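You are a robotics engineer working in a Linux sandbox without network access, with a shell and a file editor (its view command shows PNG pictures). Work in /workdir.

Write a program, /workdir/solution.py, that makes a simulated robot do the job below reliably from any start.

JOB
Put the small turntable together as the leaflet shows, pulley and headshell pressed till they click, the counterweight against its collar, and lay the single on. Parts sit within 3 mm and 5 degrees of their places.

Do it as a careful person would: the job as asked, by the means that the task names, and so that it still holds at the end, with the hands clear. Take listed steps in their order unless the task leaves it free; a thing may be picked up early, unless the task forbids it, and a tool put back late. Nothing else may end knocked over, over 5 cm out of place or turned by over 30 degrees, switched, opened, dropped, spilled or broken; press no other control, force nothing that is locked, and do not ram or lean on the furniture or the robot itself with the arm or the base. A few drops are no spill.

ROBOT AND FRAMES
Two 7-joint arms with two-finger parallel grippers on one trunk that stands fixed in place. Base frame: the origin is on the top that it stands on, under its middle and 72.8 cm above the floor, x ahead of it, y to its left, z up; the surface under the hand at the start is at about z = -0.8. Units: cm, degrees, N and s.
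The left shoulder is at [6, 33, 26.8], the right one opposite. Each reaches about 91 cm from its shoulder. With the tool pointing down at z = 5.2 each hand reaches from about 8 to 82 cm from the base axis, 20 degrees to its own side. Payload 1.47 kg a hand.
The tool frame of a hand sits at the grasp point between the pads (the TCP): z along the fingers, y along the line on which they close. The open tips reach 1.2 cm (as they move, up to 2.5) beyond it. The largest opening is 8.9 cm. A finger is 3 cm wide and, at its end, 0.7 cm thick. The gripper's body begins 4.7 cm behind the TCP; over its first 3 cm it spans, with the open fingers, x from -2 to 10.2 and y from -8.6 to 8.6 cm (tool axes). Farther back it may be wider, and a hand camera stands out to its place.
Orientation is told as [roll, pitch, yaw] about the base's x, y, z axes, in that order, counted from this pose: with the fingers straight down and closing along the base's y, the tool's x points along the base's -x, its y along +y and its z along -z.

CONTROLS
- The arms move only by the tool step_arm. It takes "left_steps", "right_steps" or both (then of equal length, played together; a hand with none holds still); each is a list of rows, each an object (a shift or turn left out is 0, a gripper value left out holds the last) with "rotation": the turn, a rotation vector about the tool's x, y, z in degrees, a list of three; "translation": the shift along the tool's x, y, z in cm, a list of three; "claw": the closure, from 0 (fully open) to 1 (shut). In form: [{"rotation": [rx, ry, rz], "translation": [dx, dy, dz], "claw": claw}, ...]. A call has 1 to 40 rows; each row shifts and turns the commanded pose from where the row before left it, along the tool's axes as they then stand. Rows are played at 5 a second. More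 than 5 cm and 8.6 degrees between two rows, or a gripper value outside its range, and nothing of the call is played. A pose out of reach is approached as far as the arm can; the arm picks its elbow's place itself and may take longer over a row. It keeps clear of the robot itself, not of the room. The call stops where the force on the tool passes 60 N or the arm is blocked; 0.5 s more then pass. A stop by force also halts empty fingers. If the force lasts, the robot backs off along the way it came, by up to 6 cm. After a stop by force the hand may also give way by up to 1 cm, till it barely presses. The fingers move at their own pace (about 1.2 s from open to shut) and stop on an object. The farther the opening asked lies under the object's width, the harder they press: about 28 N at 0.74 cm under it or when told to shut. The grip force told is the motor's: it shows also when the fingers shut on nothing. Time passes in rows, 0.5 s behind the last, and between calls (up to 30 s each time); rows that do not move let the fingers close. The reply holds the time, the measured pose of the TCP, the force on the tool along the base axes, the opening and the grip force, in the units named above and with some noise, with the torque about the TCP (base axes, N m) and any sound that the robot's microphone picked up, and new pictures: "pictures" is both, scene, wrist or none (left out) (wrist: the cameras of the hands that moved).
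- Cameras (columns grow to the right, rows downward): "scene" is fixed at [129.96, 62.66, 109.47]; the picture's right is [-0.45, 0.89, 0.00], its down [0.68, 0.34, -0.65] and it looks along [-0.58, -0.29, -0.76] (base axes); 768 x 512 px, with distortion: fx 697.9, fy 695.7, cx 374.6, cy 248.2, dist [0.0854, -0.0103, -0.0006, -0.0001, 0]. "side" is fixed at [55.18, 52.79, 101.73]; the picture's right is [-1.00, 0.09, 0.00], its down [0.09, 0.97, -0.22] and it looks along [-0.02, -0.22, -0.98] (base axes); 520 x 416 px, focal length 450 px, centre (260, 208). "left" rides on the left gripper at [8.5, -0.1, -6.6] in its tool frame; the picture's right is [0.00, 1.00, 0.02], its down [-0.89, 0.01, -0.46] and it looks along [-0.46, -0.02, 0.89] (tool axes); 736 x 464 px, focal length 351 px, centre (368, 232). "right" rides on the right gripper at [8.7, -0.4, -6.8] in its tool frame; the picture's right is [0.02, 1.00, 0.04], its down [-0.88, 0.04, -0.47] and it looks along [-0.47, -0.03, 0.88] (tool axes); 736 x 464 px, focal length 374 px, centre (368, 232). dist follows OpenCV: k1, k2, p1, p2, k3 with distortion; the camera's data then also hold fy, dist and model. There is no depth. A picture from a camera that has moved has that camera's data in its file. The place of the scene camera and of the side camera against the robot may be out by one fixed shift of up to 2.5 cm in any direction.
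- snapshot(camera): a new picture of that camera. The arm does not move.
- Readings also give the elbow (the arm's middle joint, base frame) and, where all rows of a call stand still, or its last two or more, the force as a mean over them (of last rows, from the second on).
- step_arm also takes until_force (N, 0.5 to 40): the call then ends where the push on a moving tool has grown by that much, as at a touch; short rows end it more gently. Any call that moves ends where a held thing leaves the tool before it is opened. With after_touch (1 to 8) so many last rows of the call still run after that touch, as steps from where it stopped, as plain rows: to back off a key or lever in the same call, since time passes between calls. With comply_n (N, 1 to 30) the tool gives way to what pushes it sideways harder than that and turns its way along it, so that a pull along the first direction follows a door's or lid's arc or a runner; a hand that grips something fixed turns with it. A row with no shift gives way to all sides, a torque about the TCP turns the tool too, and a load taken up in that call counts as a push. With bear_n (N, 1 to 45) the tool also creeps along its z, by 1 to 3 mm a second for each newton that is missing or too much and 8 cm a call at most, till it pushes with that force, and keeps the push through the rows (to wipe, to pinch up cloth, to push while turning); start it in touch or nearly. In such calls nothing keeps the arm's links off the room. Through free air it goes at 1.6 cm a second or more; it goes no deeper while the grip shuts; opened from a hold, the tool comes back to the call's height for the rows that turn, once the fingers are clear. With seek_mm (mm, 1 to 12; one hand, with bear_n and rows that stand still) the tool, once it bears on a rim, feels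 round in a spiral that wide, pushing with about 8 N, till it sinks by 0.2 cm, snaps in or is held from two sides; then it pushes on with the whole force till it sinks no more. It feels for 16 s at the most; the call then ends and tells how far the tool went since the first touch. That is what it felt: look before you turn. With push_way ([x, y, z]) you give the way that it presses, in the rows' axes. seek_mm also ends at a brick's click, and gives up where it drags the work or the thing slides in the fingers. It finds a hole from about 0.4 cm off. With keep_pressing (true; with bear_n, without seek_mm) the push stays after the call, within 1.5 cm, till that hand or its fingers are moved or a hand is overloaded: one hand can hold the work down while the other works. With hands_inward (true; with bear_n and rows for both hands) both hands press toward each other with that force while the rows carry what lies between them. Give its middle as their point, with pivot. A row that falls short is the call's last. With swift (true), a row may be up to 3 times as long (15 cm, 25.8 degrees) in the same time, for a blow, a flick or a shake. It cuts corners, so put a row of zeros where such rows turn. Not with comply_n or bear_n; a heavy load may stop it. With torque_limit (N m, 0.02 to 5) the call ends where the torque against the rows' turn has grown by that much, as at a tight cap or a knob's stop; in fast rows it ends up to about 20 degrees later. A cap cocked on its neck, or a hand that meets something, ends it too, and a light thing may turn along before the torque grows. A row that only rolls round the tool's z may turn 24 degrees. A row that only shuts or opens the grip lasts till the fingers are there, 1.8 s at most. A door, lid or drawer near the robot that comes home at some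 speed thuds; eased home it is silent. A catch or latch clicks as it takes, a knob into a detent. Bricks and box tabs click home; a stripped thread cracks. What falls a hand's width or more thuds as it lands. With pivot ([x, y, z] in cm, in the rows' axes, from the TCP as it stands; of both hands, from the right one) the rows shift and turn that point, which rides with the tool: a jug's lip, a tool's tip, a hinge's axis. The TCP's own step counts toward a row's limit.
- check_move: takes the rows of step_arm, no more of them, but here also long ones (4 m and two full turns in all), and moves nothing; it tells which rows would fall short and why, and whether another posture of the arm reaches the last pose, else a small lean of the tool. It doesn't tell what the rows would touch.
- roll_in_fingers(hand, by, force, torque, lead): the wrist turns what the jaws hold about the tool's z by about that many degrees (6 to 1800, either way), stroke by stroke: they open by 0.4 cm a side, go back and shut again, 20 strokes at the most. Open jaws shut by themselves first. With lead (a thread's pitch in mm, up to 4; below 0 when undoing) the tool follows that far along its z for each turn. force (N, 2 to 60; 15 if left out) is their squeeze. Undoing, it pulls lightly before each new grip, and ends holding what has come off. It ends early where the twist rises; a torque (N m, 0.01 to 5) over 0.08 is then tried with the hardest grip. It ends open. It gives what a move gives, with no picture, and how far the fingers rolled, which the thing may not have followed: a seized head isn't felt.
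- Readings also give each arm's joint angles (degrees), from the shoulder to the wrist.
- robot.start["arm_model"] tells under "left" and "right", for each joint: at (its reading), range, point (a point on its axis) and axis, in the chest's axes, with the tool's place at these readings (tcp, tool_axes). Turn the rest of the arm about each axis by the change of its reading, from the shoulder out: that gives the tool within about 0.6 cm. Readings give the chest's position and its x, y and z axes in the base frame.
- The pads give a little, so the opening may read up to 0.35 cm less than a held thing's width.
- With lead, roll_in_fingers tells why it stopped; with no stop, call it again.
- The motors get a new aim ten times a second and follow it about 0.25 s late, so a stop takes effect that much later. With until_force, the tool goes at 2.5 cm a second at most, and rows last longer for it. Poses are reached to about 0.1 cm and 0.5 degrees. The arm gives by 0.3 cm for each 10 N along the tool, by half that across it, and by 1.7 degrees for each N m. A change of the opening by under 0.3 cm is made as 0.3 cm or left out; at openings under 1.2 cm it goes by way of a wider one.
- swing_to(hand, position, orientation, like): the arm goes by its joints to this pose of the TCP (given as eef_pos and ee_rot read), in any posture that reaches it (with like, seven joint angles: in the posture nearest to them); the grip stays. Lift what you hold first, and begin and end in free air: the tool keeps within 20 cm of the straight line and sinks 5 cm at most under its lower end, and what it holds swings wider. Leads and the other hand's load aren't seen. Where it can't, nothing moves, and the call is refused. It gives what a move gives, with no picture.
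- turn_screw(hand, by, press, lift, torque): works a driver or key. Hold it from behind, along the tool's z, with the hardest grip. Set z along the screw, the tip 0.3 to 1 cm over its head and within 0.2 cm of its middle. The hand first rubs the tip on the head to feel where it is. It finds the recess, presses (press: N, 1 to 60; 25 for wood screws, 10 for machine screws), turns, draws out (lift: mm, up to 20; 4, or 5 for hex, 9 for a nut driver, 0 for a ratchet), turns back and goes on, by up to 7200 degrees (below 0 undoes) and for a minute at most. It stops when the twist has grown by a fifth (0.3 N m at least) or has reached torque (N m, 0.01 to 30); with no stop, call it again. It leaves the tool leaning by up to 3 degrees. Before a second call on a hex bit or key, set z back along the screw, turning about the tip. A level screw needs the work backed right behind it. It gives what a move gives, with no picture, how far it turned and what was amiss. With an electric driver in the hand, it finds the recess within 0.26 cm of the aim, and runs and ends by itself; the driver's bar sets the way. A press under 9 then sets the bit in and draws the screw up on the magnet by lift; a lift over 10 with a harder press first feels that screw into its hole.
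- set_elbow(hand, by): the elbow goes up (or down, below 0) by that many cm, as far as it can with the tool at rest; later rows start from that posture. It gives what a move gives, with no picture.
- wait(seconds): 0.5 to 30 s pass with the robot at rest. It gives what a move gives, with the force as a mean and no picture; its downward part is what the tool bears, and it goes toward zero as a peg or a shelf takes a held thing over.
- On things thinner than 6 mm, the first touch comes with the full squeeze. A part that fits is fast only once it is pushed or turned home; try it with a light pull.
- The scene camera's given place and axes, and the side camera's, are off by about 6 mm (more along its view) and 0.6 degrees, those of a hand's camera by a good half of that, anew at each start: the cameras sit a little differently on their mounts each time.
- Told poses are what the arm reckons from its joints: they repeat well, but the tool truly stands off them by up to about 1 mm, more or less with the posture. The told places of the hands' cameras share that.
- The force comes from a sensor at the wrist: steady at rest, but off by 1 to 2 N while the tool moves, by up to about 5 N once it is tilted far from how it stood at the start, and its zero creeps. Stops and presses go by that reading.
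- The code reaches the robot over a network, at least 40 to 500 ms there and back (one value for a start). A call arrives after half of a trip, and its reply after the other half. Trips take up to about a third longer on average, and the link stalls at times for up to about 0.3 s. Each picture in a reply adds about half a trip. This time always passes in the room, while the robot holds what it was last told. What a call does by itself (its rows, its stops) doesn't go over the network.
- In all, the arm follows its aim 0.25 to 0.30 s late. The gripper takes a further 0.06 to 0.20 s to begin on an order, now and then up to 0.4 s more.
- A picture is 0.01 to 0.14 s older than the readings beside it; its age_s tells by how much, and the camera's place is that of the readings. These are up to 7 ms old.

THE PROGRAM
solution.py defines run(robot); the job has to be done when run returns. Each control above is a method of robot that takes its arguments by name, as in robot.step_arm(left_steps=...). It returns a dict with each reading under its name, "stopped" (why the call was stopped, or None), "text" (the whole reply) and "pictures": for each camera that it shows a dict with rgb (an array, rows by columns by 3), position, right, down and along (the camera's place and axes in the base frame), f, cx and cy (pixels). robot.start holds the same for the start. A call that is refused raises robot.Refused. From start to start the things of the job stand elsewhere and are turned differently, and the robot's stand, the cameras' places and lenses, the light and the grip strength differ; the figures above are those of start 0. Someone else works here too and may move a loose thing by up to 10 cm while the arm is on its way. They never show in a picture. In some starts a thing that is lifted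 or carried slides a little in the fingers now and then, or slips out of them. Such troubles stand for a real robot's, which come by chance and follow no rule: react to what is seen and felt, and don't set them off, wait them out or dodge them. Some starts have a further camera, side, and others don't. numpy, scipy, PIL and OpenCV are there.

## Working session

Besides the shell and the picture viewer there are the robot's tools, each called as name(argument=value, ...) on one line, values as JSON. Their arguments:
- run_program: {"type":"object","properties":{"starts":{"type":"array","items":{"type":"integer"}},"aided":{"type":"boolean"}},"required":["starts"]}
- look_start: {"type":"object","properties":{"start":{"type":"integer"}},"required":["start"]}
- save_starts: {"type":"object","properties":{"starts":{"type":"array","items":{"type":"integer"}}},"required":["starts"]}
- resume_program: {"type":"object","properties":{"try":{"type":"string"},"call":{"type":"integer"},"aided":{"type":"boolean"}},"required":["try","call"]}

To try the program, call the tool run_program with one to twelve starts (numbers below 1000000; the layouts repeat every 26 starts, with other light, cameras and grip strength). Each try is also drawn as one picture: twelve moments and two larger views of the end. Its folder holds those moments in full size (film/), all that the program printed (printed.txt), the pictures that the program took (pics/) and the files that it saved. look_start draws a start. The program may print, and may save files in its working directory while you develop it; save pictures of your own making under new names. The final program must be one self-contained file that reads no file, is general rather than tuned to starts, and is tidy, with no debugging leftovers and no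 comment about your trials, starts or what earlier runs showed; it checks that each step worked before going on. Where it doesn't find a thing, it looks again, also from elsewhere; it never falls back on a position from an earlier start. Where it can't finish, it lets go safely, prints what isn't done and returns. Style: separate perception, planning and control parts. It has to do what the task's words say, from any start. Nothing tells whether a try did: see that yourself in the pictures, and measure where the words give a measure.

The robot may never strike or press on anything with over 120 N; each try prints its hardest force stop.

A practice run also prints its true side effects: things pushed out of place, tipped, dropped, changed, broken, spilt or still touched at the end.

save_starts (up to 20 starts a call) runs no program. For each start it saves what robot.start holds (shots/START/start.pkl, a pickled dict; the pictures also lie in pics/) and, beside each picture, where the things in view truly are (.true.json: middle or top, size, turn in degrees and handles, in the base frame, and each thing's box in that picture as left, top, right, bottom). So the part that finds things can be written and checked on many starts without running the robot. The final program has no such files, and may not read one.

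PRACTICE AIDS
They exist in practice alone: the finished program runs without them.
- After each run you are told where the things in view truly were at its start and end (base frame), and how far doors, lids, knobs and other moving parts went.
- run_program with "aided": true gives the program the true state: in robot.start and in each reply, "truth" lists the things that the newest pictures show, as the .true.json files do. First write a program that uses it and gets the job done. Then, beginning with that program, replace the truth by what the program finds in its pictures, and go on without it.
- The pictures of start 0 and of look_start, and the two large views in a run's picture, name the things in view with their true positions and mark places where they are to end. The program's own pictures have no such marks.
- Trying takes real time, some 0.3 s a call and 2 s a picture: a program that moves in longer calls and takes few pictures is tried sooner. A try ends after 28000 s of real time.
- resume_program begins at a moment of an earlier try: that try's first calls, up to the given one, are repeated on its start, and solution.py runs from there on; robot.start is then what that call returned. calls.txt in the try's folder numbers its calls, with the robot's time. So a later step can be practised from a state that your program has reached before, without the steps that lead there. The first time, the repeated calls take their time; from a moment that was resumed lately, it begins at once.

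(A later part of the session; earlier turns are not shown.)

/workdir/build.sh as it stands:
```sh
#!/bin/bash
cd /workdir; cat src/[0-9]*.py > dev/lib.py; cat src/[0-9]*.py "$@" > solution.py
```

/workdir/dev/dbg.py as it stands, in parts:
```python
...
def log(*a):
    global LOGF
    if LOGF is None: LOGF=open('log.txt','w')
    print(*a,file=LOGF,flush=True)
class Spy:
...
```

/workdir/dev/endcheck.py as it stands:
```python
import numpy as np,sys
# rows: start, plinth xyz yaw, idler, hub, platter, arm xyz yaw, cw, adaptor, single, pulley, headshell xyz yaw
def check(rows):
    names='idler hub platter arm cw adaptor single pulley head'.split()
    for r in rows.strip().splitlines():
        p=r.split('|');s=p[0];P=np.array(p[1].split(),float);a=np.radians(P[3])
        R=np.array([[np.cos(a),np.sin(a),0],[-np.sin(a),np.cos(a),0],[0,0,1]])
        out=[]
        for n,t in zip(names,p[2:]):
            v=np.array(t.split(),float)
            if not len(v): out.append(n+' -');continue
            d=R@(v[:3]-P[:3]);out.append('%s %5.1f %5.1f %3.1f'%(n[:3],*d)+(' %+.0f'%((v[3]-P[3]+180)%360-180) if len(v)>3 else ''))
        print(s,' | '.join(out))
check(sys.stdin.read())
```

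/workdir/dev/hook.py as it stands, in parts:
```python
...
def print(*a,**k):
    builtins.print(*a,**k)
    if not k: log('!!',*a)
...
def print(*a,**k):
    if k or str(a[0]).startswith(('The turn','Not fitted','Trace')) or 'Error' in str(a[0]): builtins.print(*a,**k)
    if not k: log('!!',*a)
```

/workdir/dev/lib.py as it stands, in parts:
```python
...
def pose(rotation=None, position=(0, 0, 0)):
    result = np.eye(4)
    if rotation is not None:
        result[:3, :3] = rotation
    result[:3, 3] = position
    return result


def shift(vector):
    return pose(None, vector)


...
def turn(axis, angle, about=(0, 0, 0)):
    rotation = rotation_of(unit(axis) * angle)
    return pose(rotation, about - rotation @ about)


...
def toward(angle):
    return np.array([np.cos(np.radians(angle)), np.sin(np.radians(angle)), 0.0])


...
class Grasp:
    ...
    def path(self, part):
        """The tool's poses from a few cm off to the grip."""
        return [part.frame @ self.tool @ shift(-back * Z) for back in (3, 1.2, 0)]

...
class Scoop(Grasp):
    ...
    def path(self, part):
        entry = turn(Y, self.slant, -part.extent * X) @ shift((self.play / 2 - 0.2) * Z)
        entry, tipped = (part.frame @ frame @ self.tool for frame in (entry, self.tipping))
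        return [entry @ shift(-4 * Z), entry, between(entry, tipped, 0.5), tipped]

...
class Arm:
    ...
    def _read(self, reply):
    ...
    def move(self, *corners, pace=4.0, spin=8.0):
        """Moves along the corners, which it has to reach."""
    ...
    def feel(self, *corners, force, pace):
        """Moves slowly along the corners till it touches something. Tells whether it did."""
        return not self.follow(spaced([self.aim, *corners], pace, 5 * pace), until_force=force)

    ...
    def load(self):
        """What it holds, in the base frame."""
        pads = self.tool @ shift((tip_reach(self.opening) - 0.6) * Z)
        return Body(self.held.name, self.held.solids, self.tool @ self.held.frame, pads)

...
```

View /tmp/m.png

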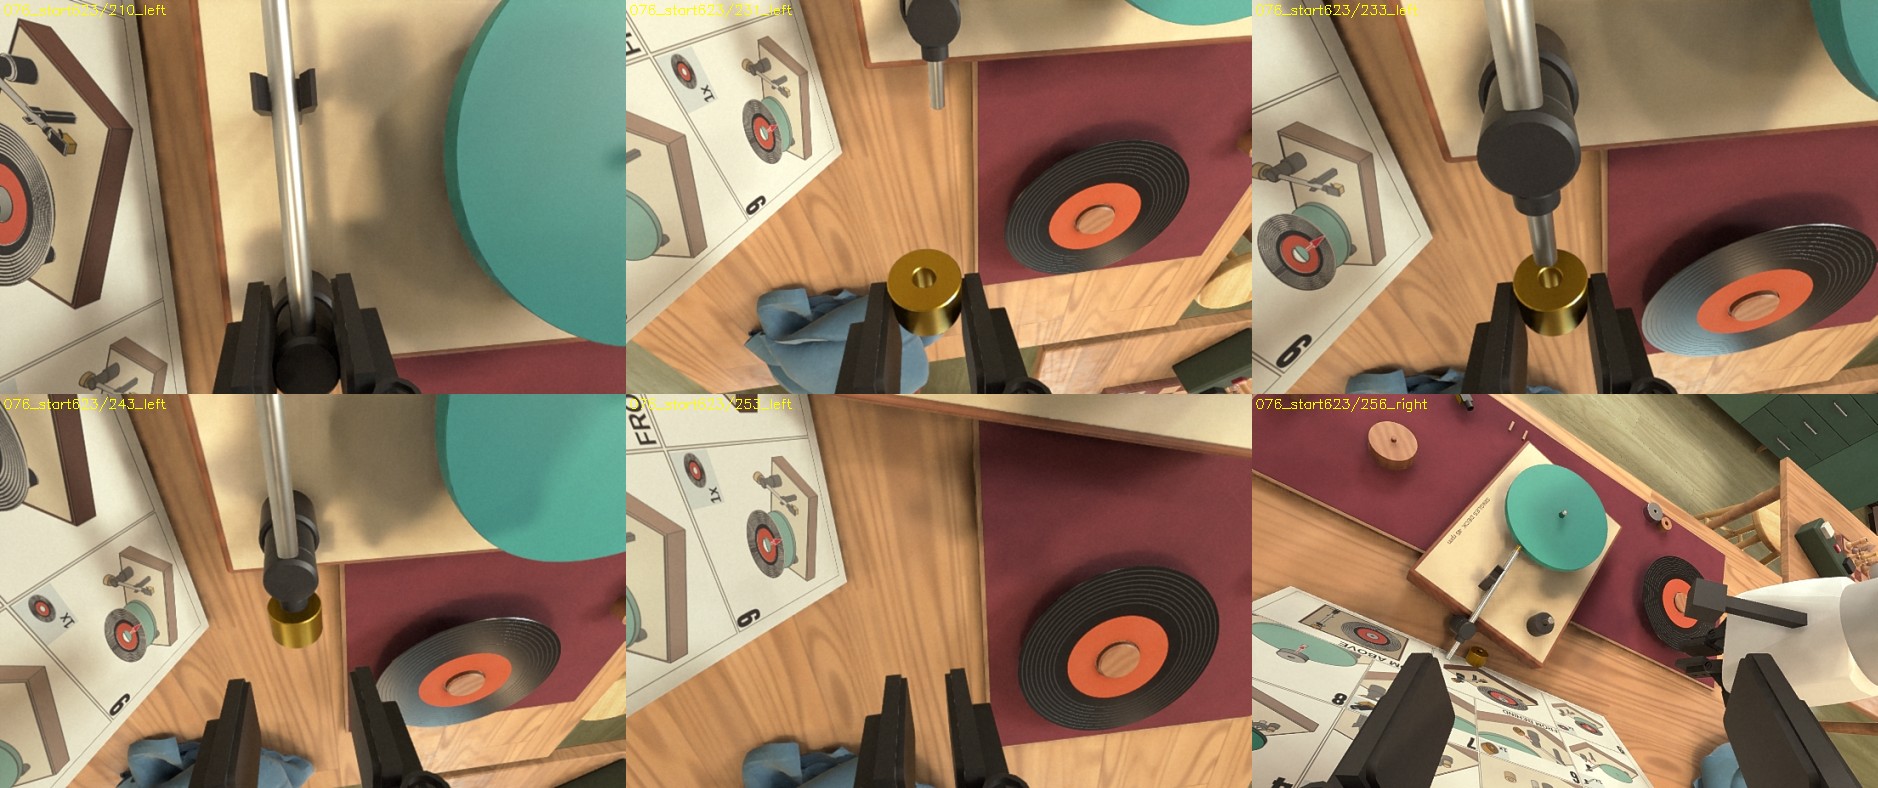

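```bash
cd /workdir && cat src/40_kinematics.py src/42_views.py
```

```text
# ======================================================================================
# Planning: postures, clearances, routes and grasps
# ======================================================================================


def tool_pose(position, camera_side, lean=0.0):
    """The tool pointing down, its camera toward a heading and its wrist leaning that way."""
    return shift(position) @ turn(Z, camera_side) @ turn(Y, lean) @ turn(X, 180)


class Chain:
    """One arm's kinematics. Postures keep the elbow up: the third joint stays at zero."""

    ELBOW_UP, ALL = [0, 1, 3, 4, 5, 6], list(range(7))
    LINK_RADIUS = 7.0
    # How far the arm may lean back and turn outward or inward; beyond that the room is not seen.
    BACKWARD_LEAN, OUTWARD_TURN, INWARD_TURN = 38.0, 55.0, 110.0

    def __init__(self, start, hand):
        arm = start["arm_model"][hand]
        chest = pose(np.transpose(start["chest axes"]), start["chest position"])
        self.readings, self.limits = np.array(arm["at"]), np.array(arm["range"])
        self.points = carry(chest, arm["point"])
        self.axes = unit(np.array(arm["axis"]) @ chest[:3, :3].T)
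        self.tool = chest @ pose(np.transpose(arm["tool_axes"]), arm["tcp"])
        self.shoulder = self.points[0]

    def forward(self, joints):
        """The tool's pose, and each joint's point and axis."""
        rotation, offset, points, axes = np.eye(3), np.zeros(3), [], []
        for point, axis, angle in zip(self.points, self.axes, joints - self.readings):
            points.append(rotation @ point + offset)
            axes.append(rotation @ axis)
            rotation = rotation @ rotation_of(axis * angle)
            offset = points[-1] - rotation @ point
        return pose(rotation, offset) @ self.tool, np.array(points), np.array(axes)

    def links(self, joints):
        """The two ends of each link from the elbow to the hand."""
        tool, points, _ = self.forward(joints)
        corners = [points[3], points[5], points[6], carry(tool, -17 * Z)]
        return list(zip(corners, corners[1:]))

    def body(self, joints):
        return Body("arm", tuple(Rod(a, unit(b - a), (-3, np.linalg.norm(b - a) + 3),
                                     self.LINK_RADIUS, "white") for a, b in self.links(joints)))

    def solve(self, goal, seed, moving=ELBOW_UP):
        """Joints that reach the goal, continued from the seed; None if there are none."""
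        joints = np.array(seed, float)
        for _ in range(25):
            tool, points, axes = self.forward(joints)
            twist = cv2.Rodrigues(goal[:3, :3] @ tool[:3, :3].T)[0].ravel()
            error = np.concatenate([goal[:3, 3] - tool[:3, 3], 20 * twist])
            if error @ error < 0.002:
                return joints
            jacobian = np.hstack([np.cross(axes, tool[:3, 3] - points), 20 * axes])[moving]
            step = np.degrees(jacobian @ np.linalg.solve(jacobian.T @ jacobian + np.eye(6), error))
            joints[moving] += step * min(1, 35 / np.abs(step).max())
        return None

    def posture(self, goal):
        """The usual posture for a pose, with the wrist bent the usual way; None if out of reach."""
        azimuth = heading(goal[:3, 3] - 20 * goal[:3, 2] - self.shoulder) * self.axes[0, 2]
        for forearm in (0, 80, -80):
            seed = np.array([azimuth, 10, 0, 100, forearm, 70, 0])
            tool, _, axes = self.forward(seed)
            side = aligning(goal[:3, 2], tool[:3, 2])[:3, :3] @ goal[:3, 0]
            seed[6] = heading(side @ tool[:3, :3]) * (axes[6] @ tool[:3, 2])
            joints = self.solve(goal, seed)
            if joints is not None:
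                joints = wrapped(joints)
                if self.strain(joints) < np.inf and abs(joints[6]) < self.limits[6, 1] - 7:
                    return joints
        return None

    def strain(self, joints):
        """Grows near joint limits and singular postures; infinite where they are too near."""
        room = np.minimum(joints - self.limits[:, 0], self.limits[:, 1] - joints)
        inward = joints[0] + joints[2]
        room[0] = min(self.OUTWARD_TURN + inward, self.INWARD_TURN - inward)
        room[1] = self.BACKWARD_LEAN + joints[1] * max(toward(joints[0])[0], 0.6)
        elbow, wrist = joints[3], joints[5]
        if room.min() < 2 or elbow < 30 or wrist < 8:
            return np.inf
        shortfalls = np.r_[1 - room / (20, 20, 20, 15, 50, 40, 35), 2 - elbow / 28,
                           1.3 - wrist / 27]
        return 2 * (np.maximum(shortfalls, 0) ** 2).sum()

    def trace(self, poses, joints):
        """The worst strain on the way through the poses, from the given joints on."""
        worst = 0.0
        for goal in poses:
            joints = self.solve(goal, joints)
            worst = np.inf if joints is None else max(worst, self.strain(joints))
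            if worst == np.inf:
                break
        return worst

    def steady_stretch(self, poses, joints):
        """How many poses the arm passes, moving all joints as it likes, till its elbow sways."""
        limit = max(22, abs(joints[2]) + 10)
        for count, goal in enumerate(poses, 1):
            joints = self.solve(goal, joints, self.ALL)
            if joints is None or abs(joints[2]) > limit:
                return count
        return len(poses)


def hand_skin(opening):
    return skin(hand_solids(round(opening, 1)))


class Obstacles:
    """The solids that the hand and its load have to keep off."""

    def __init__(self, bodies):
        placed = [(solid, body.frame @ solid.frame) for body in bodies for solid in body.solids
                  if not isinstance(solid, Spot)]
        self.solids = [(solid, inverse(frame)) for solid, frame in placed]
        self.centres = np.array([frame[:3, 3] for _, frame in placed])
        self.extents = np.array([np.abs(frame[:3, :3]) @ solid.half for solid, frame in placed])

    def gaps(self, points, enough):
        """The distance from the points to each solid, cut off at enough."""
        low, high = points.min(0) - enough, points.max(0) + enough
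        near = np.all((self.centres + self.extents > low) & (self.centres - self.extents < high), 1)
        gaps = np.full(len(self.solids), float(enough))
        for index in np.flatnonzero(near):
            solid, unframe = self.solids[index]
            gaps[index] = min(enough, solid.distance(carry(unframe, points)).min())
        return gaps

    def crowding(self, points, poses):
        """Grows as points that ride through the poses come near things; infinite if they touch."""
        gaps = np.min([self.gaps(carry(frame, points), 0.8) for frame in poses], axis=0)
        return np.inf if gaps.min() < 0.03 else 3 * ((1 - gaps / 0.8) ** 2).sum()


def spaced(corners, pace, spin):
    """Poses along the corners that speed up and slow down, at most pace and spin apart."""
    lengths = [max(np.divide(separation(a, b), (pace, spin))) + 1e-9
               for a, b in zip(corners, corners[1:])]
    marks = np.r_[0, np.cumsum(lengths)]
    speeds = np.array([1 / 3])
    while speeds.sum() < marks[-1]:
        ramp = np.arange(1, len(speeds) + 2) / 3
        speeds = np.minimum(1, np.minimum(ramp, ramp[::-1]))
    places = np.interp(np.cumsum(speeds) / speeds.sum() * marks[-1], marks, range(len(corners)))
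    legs = np.minimum(places.astype(int), len(corners) - 2)
    return [between(corners[leg], corners[leg + 1], at - leg) for leg, at in zip(legs, places)]


def sweeps(chain, start, goal):
    """Ways between two poses: straight with a short or long turn, and along the joints' arcs."""
    _, _, z, w = Rotation.from_matrix((goal @ inverse(start))[:3, :3]).as_quat()
    short = wrapped(2 * heading((w, z)))
    tilted = turn(Z, -short, goal[:3, 3]) @ goal
    for angle in (short, short - 360 * np.sign(short)):
        distance, tilt = separation(start, tilted)
        shares = np.linspace(0, 1, 2 + int(max(distance / 2.5, (abs(angle) + tilt) / 10)))
        for early in (0, 1, -1):
            poses = []
            for share in shares:
                lead = early * min(share, 1 - share)
                frame = turn(Z, (share + lead) * angle) @ between(start, tilted, share - lead)
                poses.append(pose(frame[:3, :3], between(start, goal, share)[:3, 3]))
            yield poses
    ends = [chain.posture(frame) for frame in (start, goal)]
    if all(joints is not None for joints in ends):
        count = 3 + int(np.abs(ends[0] - ends[1]).max() / 3)
        yield [start, *(chain.forward(j)[0] for j in np.linspace(*ends, count)[1:-1]), goal]


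def plan_leg(chain, joints, start, goal, riders, obstacles, margin=3.0):
    """Corner poses of a way to the goal, raised till the riding points clear everything."""
    needed = np.min([obstacles.gaps(carry(end, riders), margin) for end in (start, goal)], 0) - 0.1
    best, best_cost = None, np.inf
    for sweep in sweeps(chain, start, goal):
        lowest = min(start[2, 3], goal[2, 3])
        for height in lowest + np.array([0, 2, 4, 7, 10, 14, 19, 25]):
            poses = [shift(max(height - frame[2, 3], 0) * Z) @ frame for frame in sweep]
            if all((obstacles.gaps(carry(f, riders), margin) >= needed).all() for f in poses):
                onward = poses if height > start[2, 3] + 1 else poses[1:]
                strain = chain.trace([*onward, goal], joints)
                if strain + len(poses) / 10 < best_cost:
                    best, best_cost = [*poses, goal], strain + len(poses) / 10
                if strain < 1.5:
                    return best
    if best is None and margin > 1:
        return plan_leg(chain, joints, start, goal, riders, obstacles, margin / 2)
    return best


def plan_route(chain, joints, start, goal, riders, obstacles):
    """A direct way to the goal or, failing that, one by a pose above and beside either end."""
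    route = plan_leg(chain, joints, start, goal, riders, obstacles)
    for offset, end in product(((-12, 0, 10), (0, 12, 10), (12, 0, 10)), (goal, start)):
        via = shift(offset) @ end
        posture = None if route else chain.posture(via)
        if posture is not None and obstacles.gaps(carry(via, riders), 2).min() == 2:
            first = plan_leg(chain, joints, start, via, riders, obstacles)
            second = first and plan_leg(chain, posture, via, goal, riders, obstacles)
            route = second and first + second
    return route


def cheapest(options, further_cost):
    """The best option of (cost, option) pairs, or None, and its cost with the further one added."""
    best, best_cost = None, np.inf
    for cost, option in sorted(options, key=lambda pair: pair[0]):
        if cost > best_cost - 0.1:
            break
        cost += further_cost(option)
        if cost < best_cost:
            best, best_cost = option, cost
    return best, best_cost


def aimed(camera, tool, target, distance, raised=8):
    """The tool shifted till its camera sees the target, some degrees over the picture's middle."""
    return shift(target - carry(tool @ camera @ turn(X, raised), distance * Z)) @ tool


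def pose_cost(chain, obstacles, poses, opening):
    """How awkward it is for the hand to pass through the poses."""
    crowding = obstacles.crowding(hand_skin(opening), poses)
    joints = chain.posture(poses[0]) if crowding < np.inf else None
    if joints is None:
        return np.inf
    return crowding + chain.trace(poses, joints) + (joints[6] / 200) ** 2


def plan_viewpoint(chain, camera, obstacles, target, distance, side, lean):
    """A tool pose that looks at the target, as near to the wished side and lean as is easy."""
    outward = np.cross(target - chain.shoulder, Z)
    options = [((swing / 45) ** 2 + (tilt / 30) ** 2,
                aimed(camera, turn(outward, tilt) @ tool_pose(ORIGIN, side + swing, lean),
                      target, distance))
               for swing, tilt in product(range(-180, 180, 30), range(-30, 61, 15))]
    return cheapest(options, lambda tool: 3 * pose_cost(chain, obstacles, [tool], MAX_OPENING))[0]


def plan_close_look(chain, camera, obstacles, riders, tool, part):
    """A pose, turned like the tool, from which the camera looks past the fingers at the part."""

    def effort(goal):
        joints = chain.posture(goal)
        if joints is None or obstacles.gaps(carry(goal, riders), 2).min() < 2:
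            return np.inf
        return chain.strain(joints)

    distance = 15 + min(part.extent, 6)
    options = [(farther / 5 + (19 - raised) / 10,
                aimed(camera, tool, part.middle, distance + farther, raised))
               for farther, raised in product((0, 3, 6, 10), (19, 10, 0))]
    options += [(4 + height / 5, shift(height * Z) @ tool) for height in (5, 8, 12)]
    return cheapest(options, effort)[0]


def plan_lookout(chain, camera, joints, obstacles, eye, target):
    """A tool pose whose camera watches the target from a point, at any roll."""
    facing = shift(eye) @ aligning(Z, target - eye)

    def effort(tool):
        cost = pose_cost(chain, obstacles, [tool], MAX_OPENING)
        return cost if cost == np.inf else cost + np.abs(chain.posture(tool) - joints).sum() / 200

    return cheapest([(0, facing @ turn(Z, roll) @ turn(X, -8) @ inverse(camera))
                     for roll in range(0, 360, 15)], effort)[0]
```

```bash
cd /workdir && cat > solution.py <<'E'
def run(robot):
    s=robot.start
    print({k:s[k] for k in ('left_eef_pos','left_ee_rot','left_contact_force','left_width','stopped','left_joint angles') if k in s})
    for c in ('left','right'):
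        o=robot.snapshot(camera=c)
    for t in o.get('truth') or []:
        if t['name'] in ('turntable plinth','tone arm','counterweight'): print(t['name'],t['centre'],t.get('yaw'),t.get('tilt'))
E
```

```text
(no output)
```

resume_program(try="076_start623", call=209, aided=true)

```text
start 623: the program ran to its end; ended at 405 s after 2 calls; force stops 0; side effects: the hand isn't clear of deck arm; picture: runs/077_start623/film.png
truly, at the start (base frame, cm): turntable plinth middle [52.4, 18.1, 5.2], turned -87.0 degrees; idler wheel middle [64.6, 42.3, 0.7], turned -39.0 degrees; platter hub middle [80.2, 36.5, 3.2], turned -83.0 degrees; teal platter middle [28.3, 20.3, 3.3], turned 67.0 degrees; tone arm middle [16.0, 24.3, 4.7], turned -176.0 degrees; counterweight middle [40.6, 36.2, 1.8], turned -176.0 degrees; centre adaptor middle [68.9, 39.3, 1.3], turned 80.0 degrees; vinyl single middle [78.2, 23.7, 3.1], turned -16.0 degrees; motor pulley middle [53.1, 36.3, 1.3], turned 65.0 degrees; headshell middle [31.0, 34.0, 1.6], turned -128.0 degrees; leaflet middle [50.1, -9.5, 12.9], turned -178.0 degrees; red work board middle [52.2, 25.7, 2.9], turned -176.0 degrees
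truly, at the end (base frame, cm): turntable plinth middle [52.3, 17.4, 5.2], turned -88.0 degrees; idler wheel middle [49.7, 24.1, 6.9], turned -45.0 degrees; platter hub middle [52.2, 20.8, 7.2], turned 162.0 degrees; teal platter middle [52.2, 20.8, 8.2], turned 106.0 degrees; tone arm middle [54.8, 7.8, 8.4], turned -88.0 degrees; counterweight middle [61.3, 8.0, 9.2], turned -88.0 degrees; centre adaptor middle [68.9, 39.3, 1.3], turned 80.0 degrees; vinyl single middle [78.2, 23.7, 3.1], turned -16.0 degrees; motor pulley middle [48.3, 26.0, 6.8], turned 7.0 degrees; headshell middle [31.0, 34.0, 1.6], turned -128.0 degrees; leaflet middle [50.1, -9.5, 12.9], turned -178.0 degrees; red work board middle [52.2, 25.7, 2.9], turned -176.0 degrees; blue shorts middle [100.4, -3.7, 2.9], its own corners (two of the hem, then the upper outer ends) [[95.7, -2.7, -0.2], [97.9, -15.2, -0.2], [108.8, -14.9, 0.3], [110.2, -1.6, -0.1]], the middle of its top edge [103.5, -11.2, -0.2], 18% lying open
{'left_eef_pos': [65.6, 8.25, 11.35], 'left_ee_rot': [-0.1, -0.1, 2.3], 'left_contact_force': [-0.6, -0.4, 0.5], 'left_width': 1.28, 'stopped': None, 'left_joint angles': [16.9, 41.0, 7.9, 77.8, -5.8, 61.4, -152.0]}
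turntable plinth [52.3, 17.4, 5.2] -88.0 1
tone arm [54.8, 7.8, 8.4] -88.0 90
counterweight [61.3, 8.0, 9.2] -88.0 90
```

resume_program(try="076_start623", call=213, aided=true)

```text
start 623: the program ran to its end; ended at 411 s after 2 calls; force stops 0; side effects: deck weight was dropped, not set down; picture: runs/078_start623/film.png
truly, at the start (base frame, cm): turntable plinth middle [52.4, 18.1, 5.2], turned -87.0 degrees; idler wheel middle [64.6, 42.3, 0.7], turned -39.0 degrees; platter hub middle [80.2, 36.5, 3.2], turned -83.0 degrees; teal platter middle [28.3, 20.3, 3.3], turned 67.0 degrees; tone arm middle [16.0, 24.3, 4.7], turned -176.0 degrees; counterweight middle [40.6, 36.2, 1.8], turned -176.0 degrees; centre adaptor middle [68.9, 39.3, 1.3], turned 80.0 degrees; vinyl single middle [78.2, 23.7, 3.1], turned -16.0 degrees; motor pulley middle [53.1, 36.3, 1.3], turned 65.0 degrees; headshell middle [31.0, 34.0, 1.6], turned -128.0 degrees; leaflet middle [50.1, -9.5, 12.9], turned -178.0 degrees; red work board middle [52.2, 25.7, 2.9], turned -176.0 degrees
truly, at the end (base frame, cm): turntable plinth middle [50.0, 17.2, 5.2], turned -99.0 degrees; platter hub middle [50.6, 20.6, 7.2], turned 158.0 degrees; teal platter middle [50.6, 20.6, 8.2], turned 103.0 degrees; tone arm middle [46.7, 6.5, 4.4], turned -174.0 degrees; counterweight middle [49.9, 0.8, 1.1], turned -61.0 degrees; centre adaptor middle [68.9, 39.3, 1.3], turned 80.0 degrees; vinyl single middle [78.2, 23.7, 3.1], turned -16.0 degrees; headshell middle [31.0, 34.0, 1.6], turned -128.0 degrees; leaflet middle [50.1, -9.5, 12.9], turned -178.0 degrees; red work board middle [52.2, 25.7, 2.9], turned -176.0 degrees; blue shorts middle [100.4, -3.7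, 2.9], its own corners (two of the hem, then the upper outer ends) [[95.7, -2.7, -0.2], [97.9, -15.2, -0.2], [108.8, -14.9, 0.3], [110.2, -1.6, -0.1]], the middle of its top edge [103.5, -11.2, -0.2], 18% lying open
{'left_eef_pos': [62.54, 8.04, 11.3], 'left_ee_rot': [-0.1, -0.1, 2.3], 'left_contact_force': [-0.5, -0.5, 0.1], 'left_width': 1.28, 'stopped': None, 'left_joint angles': [17.0, 35.2, 8.7, 87.5, -5.8, 57.5, -150.4]}
turntable plinth [50.0, 17.2, 5.2] -99.0 2
tone arm [46.7, 6.5, 4.4] -174.0 71
counterweight [49.9, 0.8, 1.1] -61.0 52
```

resume_program(try="076_start623", call=210, aided=true)

```text
start 623: the program ran to its end; ended at 408 s after 2 calls; force stops 0; side effects: deck weight was dropped, not set down; picture: runs/079_start623/film.png
truly, at the start (base frame, cm): turntable plinth middle [52.4, 18.1, 5.2], turned -87.0 degrees; idler wheel middle [64.6, 42.3, 0.7], turned -39.0 degrees; platter hub middle [80.2, 36.5, 3.2], turned -83.0 degrees; teal platter middle [28.3, 20.3, 3.3], turned 67.0 degrees; tone arm middle [16.0, 24.3, 4.7], turned -176.0 degrees; counterweight middle [40.6, 36.2, 1.8], turned -176.0 degrees; centre adaptor middle [68.9, 39.3, 1.3], turned 80.0 degrees; vinyl single middle [78.2, 23.7, 3.1], turned -16.0 degrees; motor pulley middle [53.1, 36.3, 1.3], turned 65.0 degrees; headshell middle [31.0, 34.0, 1.6], turned -128.0 degrees; leaflet middle [50.1, -9.5, 12.9], turned -178.0 degrees; red work board middle [52.2, 25.7, 2.9], turned -176.0 degrees
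truly, at the end (base frame, cm): turntable plinth middle [50.0, 17.2, 5.2], turned -99.0 degrees; platter hub middle [50.6, 20.6, 7.2], turned 158.0 degrees; teal platter middle [50.6, 20.5, 8.2], turned 103.0 degrees; tone arm middle [47.3, 6.2, 8.4], turned -39.0 degrees; counterweight middle [49.8, 0.8, 1.1], turned -65.0 degrees; centre adaptor middle [68.9, 39.3, 1.3], turned 80.0 degrees; vinyl single middle [78.2, 23.7, 3.1], turned -16.0 degrees; headshell middle [31.0, 34.0, 1.6], turned -128.0 degrees; leaflet middle [50.1, -9.5, 12.9], turned -178.0 degrees; red work board middle [52.2, 25.7, 2.9], turned -176.0 degrees; blue shorts middle [100.4, -3.7, 2.9], its own corners (two of the hem, then the upper outer ends) [[95.7, -2.7, -0.2], [97.9, -15.2, -0.2], [108.8, -14.9, 0.3], [110.2, -1.6, -0.1]], the middle of its top edge [103.5, -11.2, -0.2], 18% lying open
{'left_eef_pos': [63.47, 8.1, 11.32], 'left_ee_rot': [-0.1, -0.1, 2.3], 'left_contact_force': [0.3, -0.2, 0.3], 'left_width': 1.28, 'stopped': None, 'left_joint angles': [17.0, 36.9, 8.4, 84.7, -5.9, 58.7, -150.9]}
turntable plinth [50.0, 17.2, 5.2] -99.0 2
tone arm [47.4, 8.4, 6.6] 26.0 79
counterweight [50.9, 1.7, 4.3] 24.0 79
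```

resume_program(try="076_start623", call=211, aided=true)

```text
start 623: the program ran to its end; ended at 409 s after 2 calls; force stops 0; side effects: deck weight was dropped, not set down; picture: runs/080_start623/film.png
truly, at the start (base frame, cm): turntable plinth middle [52.4, 18.1, 5.2], turned -87.0 degrees; idler wheel middle [64.6, 42.3, 0.7], turned -39.0 degrees; platter hub middle [80.2, 36.5, 3.2], turned -83.0 degrees; teal platter middle [28.3, 20.3, 3.3], turned 67.0 degrees; tone arm middle [16.0, 24.3, 4.7], turned -176.0 degrees; counterweight middle [40.6, 36.2, 1.8], turned -176.0 degrees; centre adaptor middle [68.9, 39.3, 1.3], turned 80.0 degrees; vinyl single middle [78.2, 23.7, 3.1], turned -16.0 degrees; motor pulley middle [53.1, 36.3, 1.3], turned 65.0 degrees; headshell middle [31.0, 34.0, 1.6], turned -128.0 degrees; leaflet middle [50.1, -9.5, 12.9], turned -178.0 degrees; red work board middle [52.2, 25.7, 2.9], turned -176.0 degrees
truly, at the end (base frame, cm): turntable plinth middle [50.0, 17.2, 5.2], turned -99.0 degrees; platter hub middle [50.6, 20.6, 7.2], turned 158.0 degrees; teal platter middle [50.6, 20.6, 8.2], turned 103.0 degrees; tone arm middle [46.7, 6.5, 4.4], turned -174.0 degrees; counterweight middle [49.9, 0.8, 1.1], turned -61.0 degrees; centre adaptor middle [68.9, 39.3, 1.3], turned 80.0 degrees; vinyl single middle [78.2, 23.7, 3.1], turned -16.0 degrees; headshell middle [31.0, 34.0, 1.6], turned -128.0 degrees; leaflet middle [50.1, -9.5, 12.9], turned -178.0 degrees; red work board middle [52.2, 25.7, 2.9], turned -176.0 degrees; blue shorts middle [100.4, -3.7, 2.9], its own corners (two of the hem, then the upper outer ends) [[95.7, -2.7, -0.2], [97.9, -15.2, -0.2], [108.8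, -14.9, 0.3], [110.2, -1.6, -0.1]], the middle of its top edge [103.5, -11.2, -0.2], 18% lying open
{'left_eef_pos': [63.15, 8.1, 11.34], 'left_ee_rot': [-0.1, -0.1, 2.3], 'left_contact_force': [-0.4, -0.4, 0.2], 'left_width': 1.28, 'stopped': None, 'left_joint angles': [17.0, 36.3, 8.5, 85.7, -5.8, 58.3, -150.7]}
turntable plinth [50.0, 17.2, 5.2] -99.0 2
tone arm [46.7, 6.5, 4.4] -174.0 71
counterweight [49.9, 0.8, 1.1] -61.0 52
```

```bash
cd /workdir; cat > dev/kick.py <<'E'
def run(robot):
    spy=Spy(robot);o=spy.snapshot(camera='left');spy.snapshot(camera='right')
    st=pickle.load(open('/workdir/shots/0/start.pkl','rb')) if False else None
    class A(Arm):
        def __init__(s):
            s.robot,s.hand=spy,'left';s.clicks=0;s.stuck=False;s.held=None;s._read(robot.start);s.aim=s.tool;s.unloaded=s.force
    arm=A();rng=np.random.default_rng(1);T=spy.truth
    base=arm.tool
    for i in range(50):
        c=np.array(T['counterweight']['centre']);way=-toward(T['tone arm']['yaw']+90)
        if c[2]<8.5: print('KICK at',i-1);break
        p=c-2.3*way+2.1*Z+rng.normal(0,.08,3)
        goal=shift(p)@turn(Z,T['tone arm']['yaw']+88+rng.normal(0,.7))@pose(base[:3,:3])
        arm.move(shift(-.7*way)@goal,pace=1)
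        hit=arm.feel(shift(.15*way)@goal,force=4,pace=.2)
        log(i,hit,arm.force,T['counterweight']['centre'],T['turntable plinth']['centre'])
        if abs(T['turntable plinth']['yaw']+88)>8: break
    print('touches',i+1)
E
./build.sh dev/dbg.py dev/kick.py
```

```text
(no output)
```

resume_program(try="076_start623", call=209, aided=true)

```text
start 623: the program ran to its end; ended at 581 s after 102 calls; force stops 0; side effects: deck weight is still touched; picture: runs/081_start623/film.png
truly, at the start (base frame, cm): turntable plinth middle [52.4, 18.1, 5.2], turned -87.0 degrees; idler wheel middle [64.6, 42.3, 0.7], turned -39.0 degrees; platter hub middle [80.2, 36.5, 3.2], turned -83.0 degrees; teal platter middle [28.3, 20.3, 3.3], turned 67.0 degrees; tone arm middle [16.0, 24.3, 4.7], turned -176.0 degrees; counterweight middle [40.6, 36.2, 1.8], turned -176.0 degrees; centre adaptor middle [68.9, 39.3, 1.3], turned 80.0 degrees; vinyl single middle [78.2, 23.7, 3.1], turned -16.0 degrees; motor pulley middle [53.1, 36.3, 1.3], turned 65.0 degrees; headshell middle [31.0, 34.0, 1.6], turned -128.0 degrees; leaflet middle [50.1, -9.5, 12.9], turned -178.0 degrees; red work board middle [52.2, 25.7, 2.9], turned -176.0 degrees
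truly, at the end (base frame, cm): turntable plinth middle [52.1, 17.4, 5.2], turned -89.0 degrees; platter hub middle [52.1, 20.8, 7.2], turned 161.0 degrees; teal platter middle [52.1, 20.8, 8.2], turned 105.0 degrees; tone arm middle [54.5, 7.9, 8.4], turned -89.0 degrees; counterweight middle [60.9, 8.0, 9.2], turned -89.0 degrees; centre adaptor middle [68.9, 39.3, 1.3], turned 80.0 degrees; vinyl single middle [78.2, 23.7, 3.1], turned -16.0 degrees; headshell middle [31.0, 34.0, 1.6], turned -128.0 degrees; leaflet middle [50.1, -9.5, 12.9], turned -178.0 degrees; red work board middle [52.2, 25.7, 2.9], turned -176.0 degrees; blue shorts middle [100.4, -3.7, 2.9], its own corners (two of the hem, then the upper outer ends) [[95.7, -2.7, -0.2], [97.9, -15.2, -0.2], [108.8, -14.9, 0.3], [110.2, -1.6, -0.1]], the middle of its top edge [103.5, -11.2, -0.2], 18% lying open
touches 50
```

```bash
cd /workdir && grep -v "#" runs/081_start623/log.txt | sed -n '1,12p;45,52p'; python3 - <<'E'
# count nudges in plain runs: between the counterweight's post-release look and the next pick
import glob,json,re,os
import numpy as np
for d in sorted(glob.glob('runs/0*')):
    if d[5:8] not in ('068','073','074','076') or not os.path.exists(d+'/calls.txt'): continue
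    L=[l.split() for l in open(d+'/calls.txt')]
    s=''.join({'snapshot':'P','step_arm':'s','swing_to':'','wait':'W'}[l[3]] for l in L)
    g=[len(x) if 'W' not in x else 'W' for x in s.split('P')]
    print(d[5:],*g[-40:-14])
E
grep -l "~" runs/*/log.txt | wc -l
```

```text
0 False [ 0.4 -0.6  0. ] [61.2, 8.0, 9.2] [52.3, 17.4, 5.2]
1 False [ 1.3  0.  -0.1] [61.2, 8.0, 9.2] [52.3, 17.4, 5.2]
2 False [ 2.4 -0.9 -0.8] [61.1, 8.0, 9.3] [52.3, 17.4, 5.2]
3 True [ 0.2 -0.4 -0.2] [61.1, 8.0, 9.2] [52.3, 17.4, 5.2]
4 True [ 0.4 -0.6 -0.4] [61.1, 8.0, 9.3] [52.3, 17.4, 5.2]
5 True [ 0.  -0.6  0. ] [61.1, 8.0, 9.2] [52.3, 17.4, 5.2]
6 True [-0.3 -0.5  0. ] [61.1, 8.0, 9.2] [52.2, 17.4, 5.2]
7 False [ 1.8 -0.5  1.2] [61.1, 8.0, 9.2] [52.2, 17.4, 5.2]
8 False [2.2 0.5 0.2] [61.1, 8.0, 9.2] [52.2, 17.4, 5.2]
9 False [ 3.2 -0.2  0.5] [61.0, 8.0, 9.2] [52.2, 17.4, 5.2]
10 True [ 0.5 -0.4  0.3] [61.0, 8.0, 9.2] [52.2, 17.4, 5.2]
11 True [ 0.2 -0.5  0. ] [61.0, 8.0, 9.2] [52.2, 17.4, 5.2]
44 True [ 0.4 -0.5 -0.1] [60.9, 8.0, 9.2] [52.1, 17.4, 5.2]
45 True [ 0.4 -0.2  0. ] [60.9, 8.0, 9.3] [52.1, 17.4, 5.2]
46 False [ 2.   0.  -0.2] [60.9, 8.0, 9.2] [52.1, 17.4, 5.2]
47 True [ 0.3 -0.4  0.1] [60.9, 8.0, 9.2] [52.1, 17.4, 5.2]
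48 False [1.9 0.  0.2] [60.9, 8.0, 9.2] [52.1, 17.4, 5.2]
49 False [ 1.3 -1.   0.7] [60.9, 8.0, 9.2] [52.1, 17.4, 5.2]
068_start520 7 1 1 4 3 5 2 8 1 11 2 2 6 1 11 2 2 7 1 10 W 1 1 1 35 2
068_start523 1 9 3 2 5 1 1 7 2 4 2 6 1 10 2 2 7 1 8 4 2 6 1 37 2 2
068_start526 1 5 2 2 5 1 1 6 3 4 2 6 1 8 3 2 6 1 8 2 2 12 1 33 2 2
068_start529 1 7 4 2 5 1 1 5 3 5 2 6 1 12 3 2 6 1 8 2 2 6 1 35 2 2
068_start532 7 4 2 5 1 1 3 3 3 2 6 1 9 3 2 10 1 8 7 4 2 6 1 35 2 2
068_start535 1 11 3 2 5 1 1 7 3 3 2 6 1 6 3 2 10 1 13 2 2 10 1 37 2 2
068_start538 1 8 2 2 5 1 1 3 3 3 2 6 1 9 3 2 6 1 9 2 2 10 1 37 2 2
068_start541 5 2 2 5 1 1 4 3 3 2 6 1 5 3 3 2 6 1 11 3 2 9 1 28 2 2
068_start543 1 12 3 2 5 1 1 3 3 5 2 6 1 9 3 2 6 1 11 2 2 6 1 31 2 2
068_start545 1 5 2 2 5 1 1 4 3 3 2 9 1 5 3 2 7 1 8 2 2 9 1 14 45 2
073_start547 1 12 2 2 5 1 1 7 3 3 2 6 1 8 2 2 6 1 8 2 2 8 1 33 2 2
073_start548 5 1 1 7 1 10 1 9 3 3 2 6 1 7 2 2 7 1 14 2 2 8 1 39 2 2
073_start550 9 3 2 5 1 1 6 3 5 2 6 1 6 2 2 10 1 9 9 2 2 12 1 35 2 2
073_start551 1 11 4 2 5 1 1 3 3 3 2 6 1 7 2 2 8 1 12 2 2 9 1 41 2 2
073_start553 1 8 3 2 5 1 1 3 3 4 2 6 1 5 3 2 6 1 10 2 2 9 1 38 3 2
073_start554 5 1 1 6 1 6 1 10 3 4 2 6 1 11 2 2 7 1 11 3 2 6 1 32 2 2
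073_start556 1 3 3 4 2 W 2 1 1 2 2 7 1 10 2 2 6 1 8 2 2 6 1 34 2 2
073_start557 1 9 4 2 5 1 1 3 3 5 2 6 1 5 3 2 6 1 8 2 2 6 1 37 2 2
073_start559 1 5 3 2 5 1 1 5 3 4 2 6 1 6 2 2 8 1 12 2 2 9 1 38 2 2
073_start560 1 9 3 2 5 1 1 3 2 4 2 6 1 6 3 2 9 1 12 2 2 6 1 31 2 2
073_start562 W 1 1 1 1 1 1 1 2 1 1 1 W 1 1 1 2 1 1 1 1 1 1 1 W 1
073_start563 1 12 3 2 5 1 1 4 3 5 2 6 1 5 3 2 6 1 8 2 2 8 1 34 2 2
074_start572 1 8 5 2 5 1 1 6 3 4 2 8 1 6 2 2 6 1 8 2 2 6 1 14 34 2
074_start574 1 9 2 2 7 1 1 4 3 3 2 6 1 7 2 2 6 1 11 2 2 10 1 8 2 2
074_start576 1 6 3 5 2 6 1 5 2 2 6 1 13 2 2 9 1 29 2 2 W 2 1 1 2 2
074_start580 9 3 2 5 1 1 3 3 4 2 6 1 5 2 2 6 1 8 9 3 2 6 1 38 3 2
074_start582 7 1 8 2 2 W 2 1 1 2 2 14 2 1 2 2 6 1 15 4 2 6 1 7 2 2
074_start584 1 10 4 2 5 1 1 3 3 3 2 6 1 11 3 2 6 1 9 4 2 6 1 32 2 2
074_start586 6 1 9 3 3 2 6 1 12 2 2 W 2 1 1 2 2 7 1 30 2 2 6 1 5 3
074_start588 9 2 W 2 1 1 1 1 1 1 1 1 1 1 2 2 6 1 12 2 2 7 1 35 2 2
074_start590 1 7 3 2 5 1 1 6 2 4 2 6 1 6 3 2 6 1 9 2 2 9 1 35 2 2
074_start592 3 2 5 1 1 4 3 5 2 8 1 8 3 2 6 1 12 2 2 11 1 31 2 2 10 1
074_start594 9 3 2 5 1 1 3 3 4 2 6 1 5 3 2 6 1 16 7 4 2 6 1 37 2 2
076_start599 1 7 2 2 9 1 1 5 2 3 2 6 1 9 3 2 6 1 9 2 2 9 1 37 2 2
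076_start601 1 10 2 2 7 1 13 3 2 W 4 1 1 4 2 7 1 40 2 2 W 2 1 1 2 2
076_start603 3 2 5 1 1 3 1 7 3 3 2 6 1 8 2 2 6 1 10 2 2 6 1 36 2 2
076_start605 W 2 2 1 4 2 12 1 1 2 2 7 1 11 2 2 6 1 8 2 2 6 1 33 2 2
076_start607 1 6 4 2 6 1 1 7 3 5 2 7 1 11 3 2 6 1 8 2 2 7 1 44 2 2
076_start611 1 9 3 2 5 1 1 3 3 4 2 6 1 10 2 2 6 1 8 2 2 8 1 34 2 2
076_start613 1 8 3 2 6 1 1 3 3 4 2 6 1 10 3 2 6 1 12 2 2 10 1 34 2 2
076_start617 1 6 3 4 2 8 1 5 3 2 6 1 12 3 2 W 3 1 1 3 2 6 1 35 2 2
076_start619 7 3 2 2 7 1 1 7 3 3 2 6 1 5 3 2 6 1 13 3 2 6 1 32 2 2
076_start621 1 9 3 2 6 1 1 3 3 4 2 6 1 5 3 2 6 1 8 2 2 6 1 12 2 2
076_start623 1 1 1 1 1 1 1 2 1 1 1 W 1 1 1 1 1 1 1 2 1 1 1 W W W
145
```

```bash
cd /workdir && ./build.sh && cmp solution.py dev/solution_073.py && cmp solution.py runs/076_start621/solution.py && echo "solution.py = validated plain build"; python3 dev/endcheck.py <<'E'
599|54.5 13.3 5.2 -170|60.9 16.9 6.7|57.9 13.9 7.1|57.9 13.9 8.1|45.5 9.4 8.6 -170|46.6 3.1 9.5|57.9 13.9 9.3|57.9 14.0 8.7|62.5 18.4 6.6|43.3 18.5 9.4 -170
601|57.2 10.0 5.2 170|64.5 11.1 6.7|60.7 9.4 7.1|60.7 9.4 8.1|47.5 9.5 8.5 170|46.4 3.2 9.4|60.7 9.4 9.3|60.7 9.5 8.6|66.5 12.1 6.6|48.5 18.8 9.3 170
603|58.1 12.6 5.4 172|65.2 14.0 6.9|61.5 12.1 7.3|61.5 12.1 8.3|48.4 11.8 8.8 171|47.4 5.5 9.7|61.5 12.1 9.5|61.5 12.2 8.9|67.3 15.0 6.8|49.1 21.1 9.6 171
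605|56.4 17.7 4.9 178|63.4 19.9 6.4|59.9 17.6 6.8|59.9 17.5 7.8|46.9 15.8 8.3 178|46.6 9.4 9.2|59.9 17.6 9.0|59.9 17.6 8.4|65.3 21.1 6.3|46.5 25.2 9.1 178
607|53.8 11.4 5.3 176|60.9 13.4 6.8|57.3 11.1 7.2|57.3 11.1 8.2|44.2 9.8 8.7 177|43.8 3.3 9.6|57.3 11.1 9.4|57.3 11.1 8.8|62.8 14.5 6.7|44.0 19.1 9.5 177
611|57.2 8.5 5.3 -172|63.7 11.8 6.8|60.6 9.0 7.2|60.7 9.0 8.2|48.1 5.0 8.7 -172|48.9 -1.3 9.6|60.6 9.0 9.4|60.6 9.0 8.8|65.3 13.4 6.7|46.2 14.1 9.5 -172
613|51.0 19.8 4.9 176|58.0 21.8 6.4|54.5 19.6 6.8|54.5 19.6 7.8|41.3 18.2 8.3 177|41.0 11.8 9.2|54.5 19.6 9.0|54.4 19.7 8.4|60.0 23.0 6.3|41.2 27.6 9.1 177
617|53.6 17.2 4.9 178|60.6 19.4 6.4|57.1 17.1 6.8|57.1 17.1 7.8|44.1 15.4 8.3 178|43.8 9.0 9.2|57.1 17.1 9.0|57.2 17.2 8.4|62.5 20.6 6.3|43.8 24.7 9.1 178
619|51.2 17.3 5.2 172|58.4 18.7 6.7|54.7 16.8 7.1|54.7 16.8 8.1|41.5 16.5 8.5 172|40.6 10.1 9.4|54.7 16.8 9.3|54.7 16.9 8.6|60.4 19.7 6.6|42.1 25.8 9.3 172
621|55.0 14.6 5.2 174|62.1 16.3 6.7|58.4 14.2 7.1|58.4 14.2 8.1|45.3 13.3 8.6 174|44.7 6.9 9.5|58.4 14.3 9.3|58.4 14.3 8.7|64.1 17.4 6.6|45.5 22.6 9.4 174
E
```

```text
solution.py = validated plain build
599 idl  -6.9  -2.4 1.5 | hub  -3.5  -0.0 1.9 | pla  -3.5  -0.0 2.9 | arm   9.5   2.3 3.4 +0 | cw   9.6   8.7 4.3 | ada  -3.5  -0.0 4.1 | sin  -3.5  -0.1 3.5 | pul  -8.8  -3.6 1.4 | hea  10.1  -7.1 4.2 +0
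601 idl  -7.0  -2.4 1.5 | hub  -3.6  -0.0 1.9 | pla  -3.6  -0.0 2.9 | arm   9.5   2.2 3.3 +0 | cw   9.5   8.6 4.2 | ada  -3.6  -0.0 4.1 | sin  -3.5  -0.1 3.4 | pul  -8.8  -3.7 1.4 | hea  10.1  -7.2 4.1 +0
603 idl  -6.8  -2.4 1.5 | hub  -3.4   0.0 1.9 | pla  -3.4   0.0 2.9 | arm   9.5   2.1 3.4 -1 | cw   9.6   8.5 4.3 | ada  -3.4   0.0 4.1 | sin  -3.4  -0.1 3.5 | pul  -8.8  -3.7 1.4 | hea  10.1  -7.2 4.2 -1
605 idl  -6.9  -2.4 1.5 | hub  -3.5  -0.0 1.9 | pla  -3.5   0.1 2.9 | arm   9.4   2.2 3.4 +0 | cw   9.5   8.6 4.3 | ada  -3.5  -0.0 4.1 | sin  -3.5  -0.0 3.5 | pul  -8.8  -3.7 1.4 | hea  10.2  -7.1 4.2 +0
607 idl  -6.9  -2.5 1.5 | hub  -3.5   0.1 1.9 | pla  -3.5   0.1 2.9 | arm   9.5   2.3 3.4 +1 | cw   9.4   8.8 4.3 | ada  -3.5   0.1 4.1 | sin  -3.5   0.1 3.5 | pul  -8.8  -3.7 1.4 | hea  10.3  -7.0 4.2 +1
611 idl  -6.9  -2.4 1.5 | hub  -3.4  -0.0 1.9 | pla  -3.5  -0.0 2.9 | arm   9.5   2.2 3.4 +0 | cw   9.6   8.5 4.3 | ada  -3.4  -0.0 4.1 | sin  -3.4  -0.0 3.5 | pul  -8.7  -3.7 1.4 | hea  10.1  -7.1 4.2 +0
613 idl  -6.8  -2.5 1.5 | hub  -3.5  -0.0 1.9 | pla  -3.5  -0.0 2.9 | arm   9.6   2.3 3.4 +1 | cw   9.4   8.7 4.3 | ada  -3.5  -0.0 4.1 | sin  -3.4  -0.1 3.5 | pul  -8.8  -3.8 1.4 | hea  10.3  -7.1 4.2 +1
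617 idl  -6.9  -2.4 1.5 | hub  -3.5  -0.0 1.9 | pla  -3.5  -0.0 2.9 | arm   9.4   2.1 3.4 +0 | cw   9.5   8.5 4.3 | ada  -3.5  -0.0 4.1 | sin  -3.6  -0.1 3.5 | pul  -8.8  -3.7 1.4 | hea  10.1  -7.2 4.2 +0
619 idl  -6.9  -2.4 1.5 | hub  -3.5   0.0 1.9 | pla  -3.5   0.0 2.9 | arm   9.5   2.1 3.3 +0 | cw   9.5   8.6 4.2 | ada  -3.5   0.0 4.1 | sin  -3.5  -0.1 3.4 | pul  -8.8  -3.7 1.4 | hea  10.2  -7.2 4.1 +0
621 idl  -6.9  -2.4 1.5 | hub  -3.4   0.0 1.9 | pla  -3.4   0.0 2.9 | arm   9.5   2.3 3.4 +0 | cw   9.4   8.7 4.3 | ada  -3.4  -0.1 4.1 | sin  -3.4  -0.1 3.5 | pul  -8.8  -3.7 1.4 | hea  10.3  -7.0 4.2 +0
```

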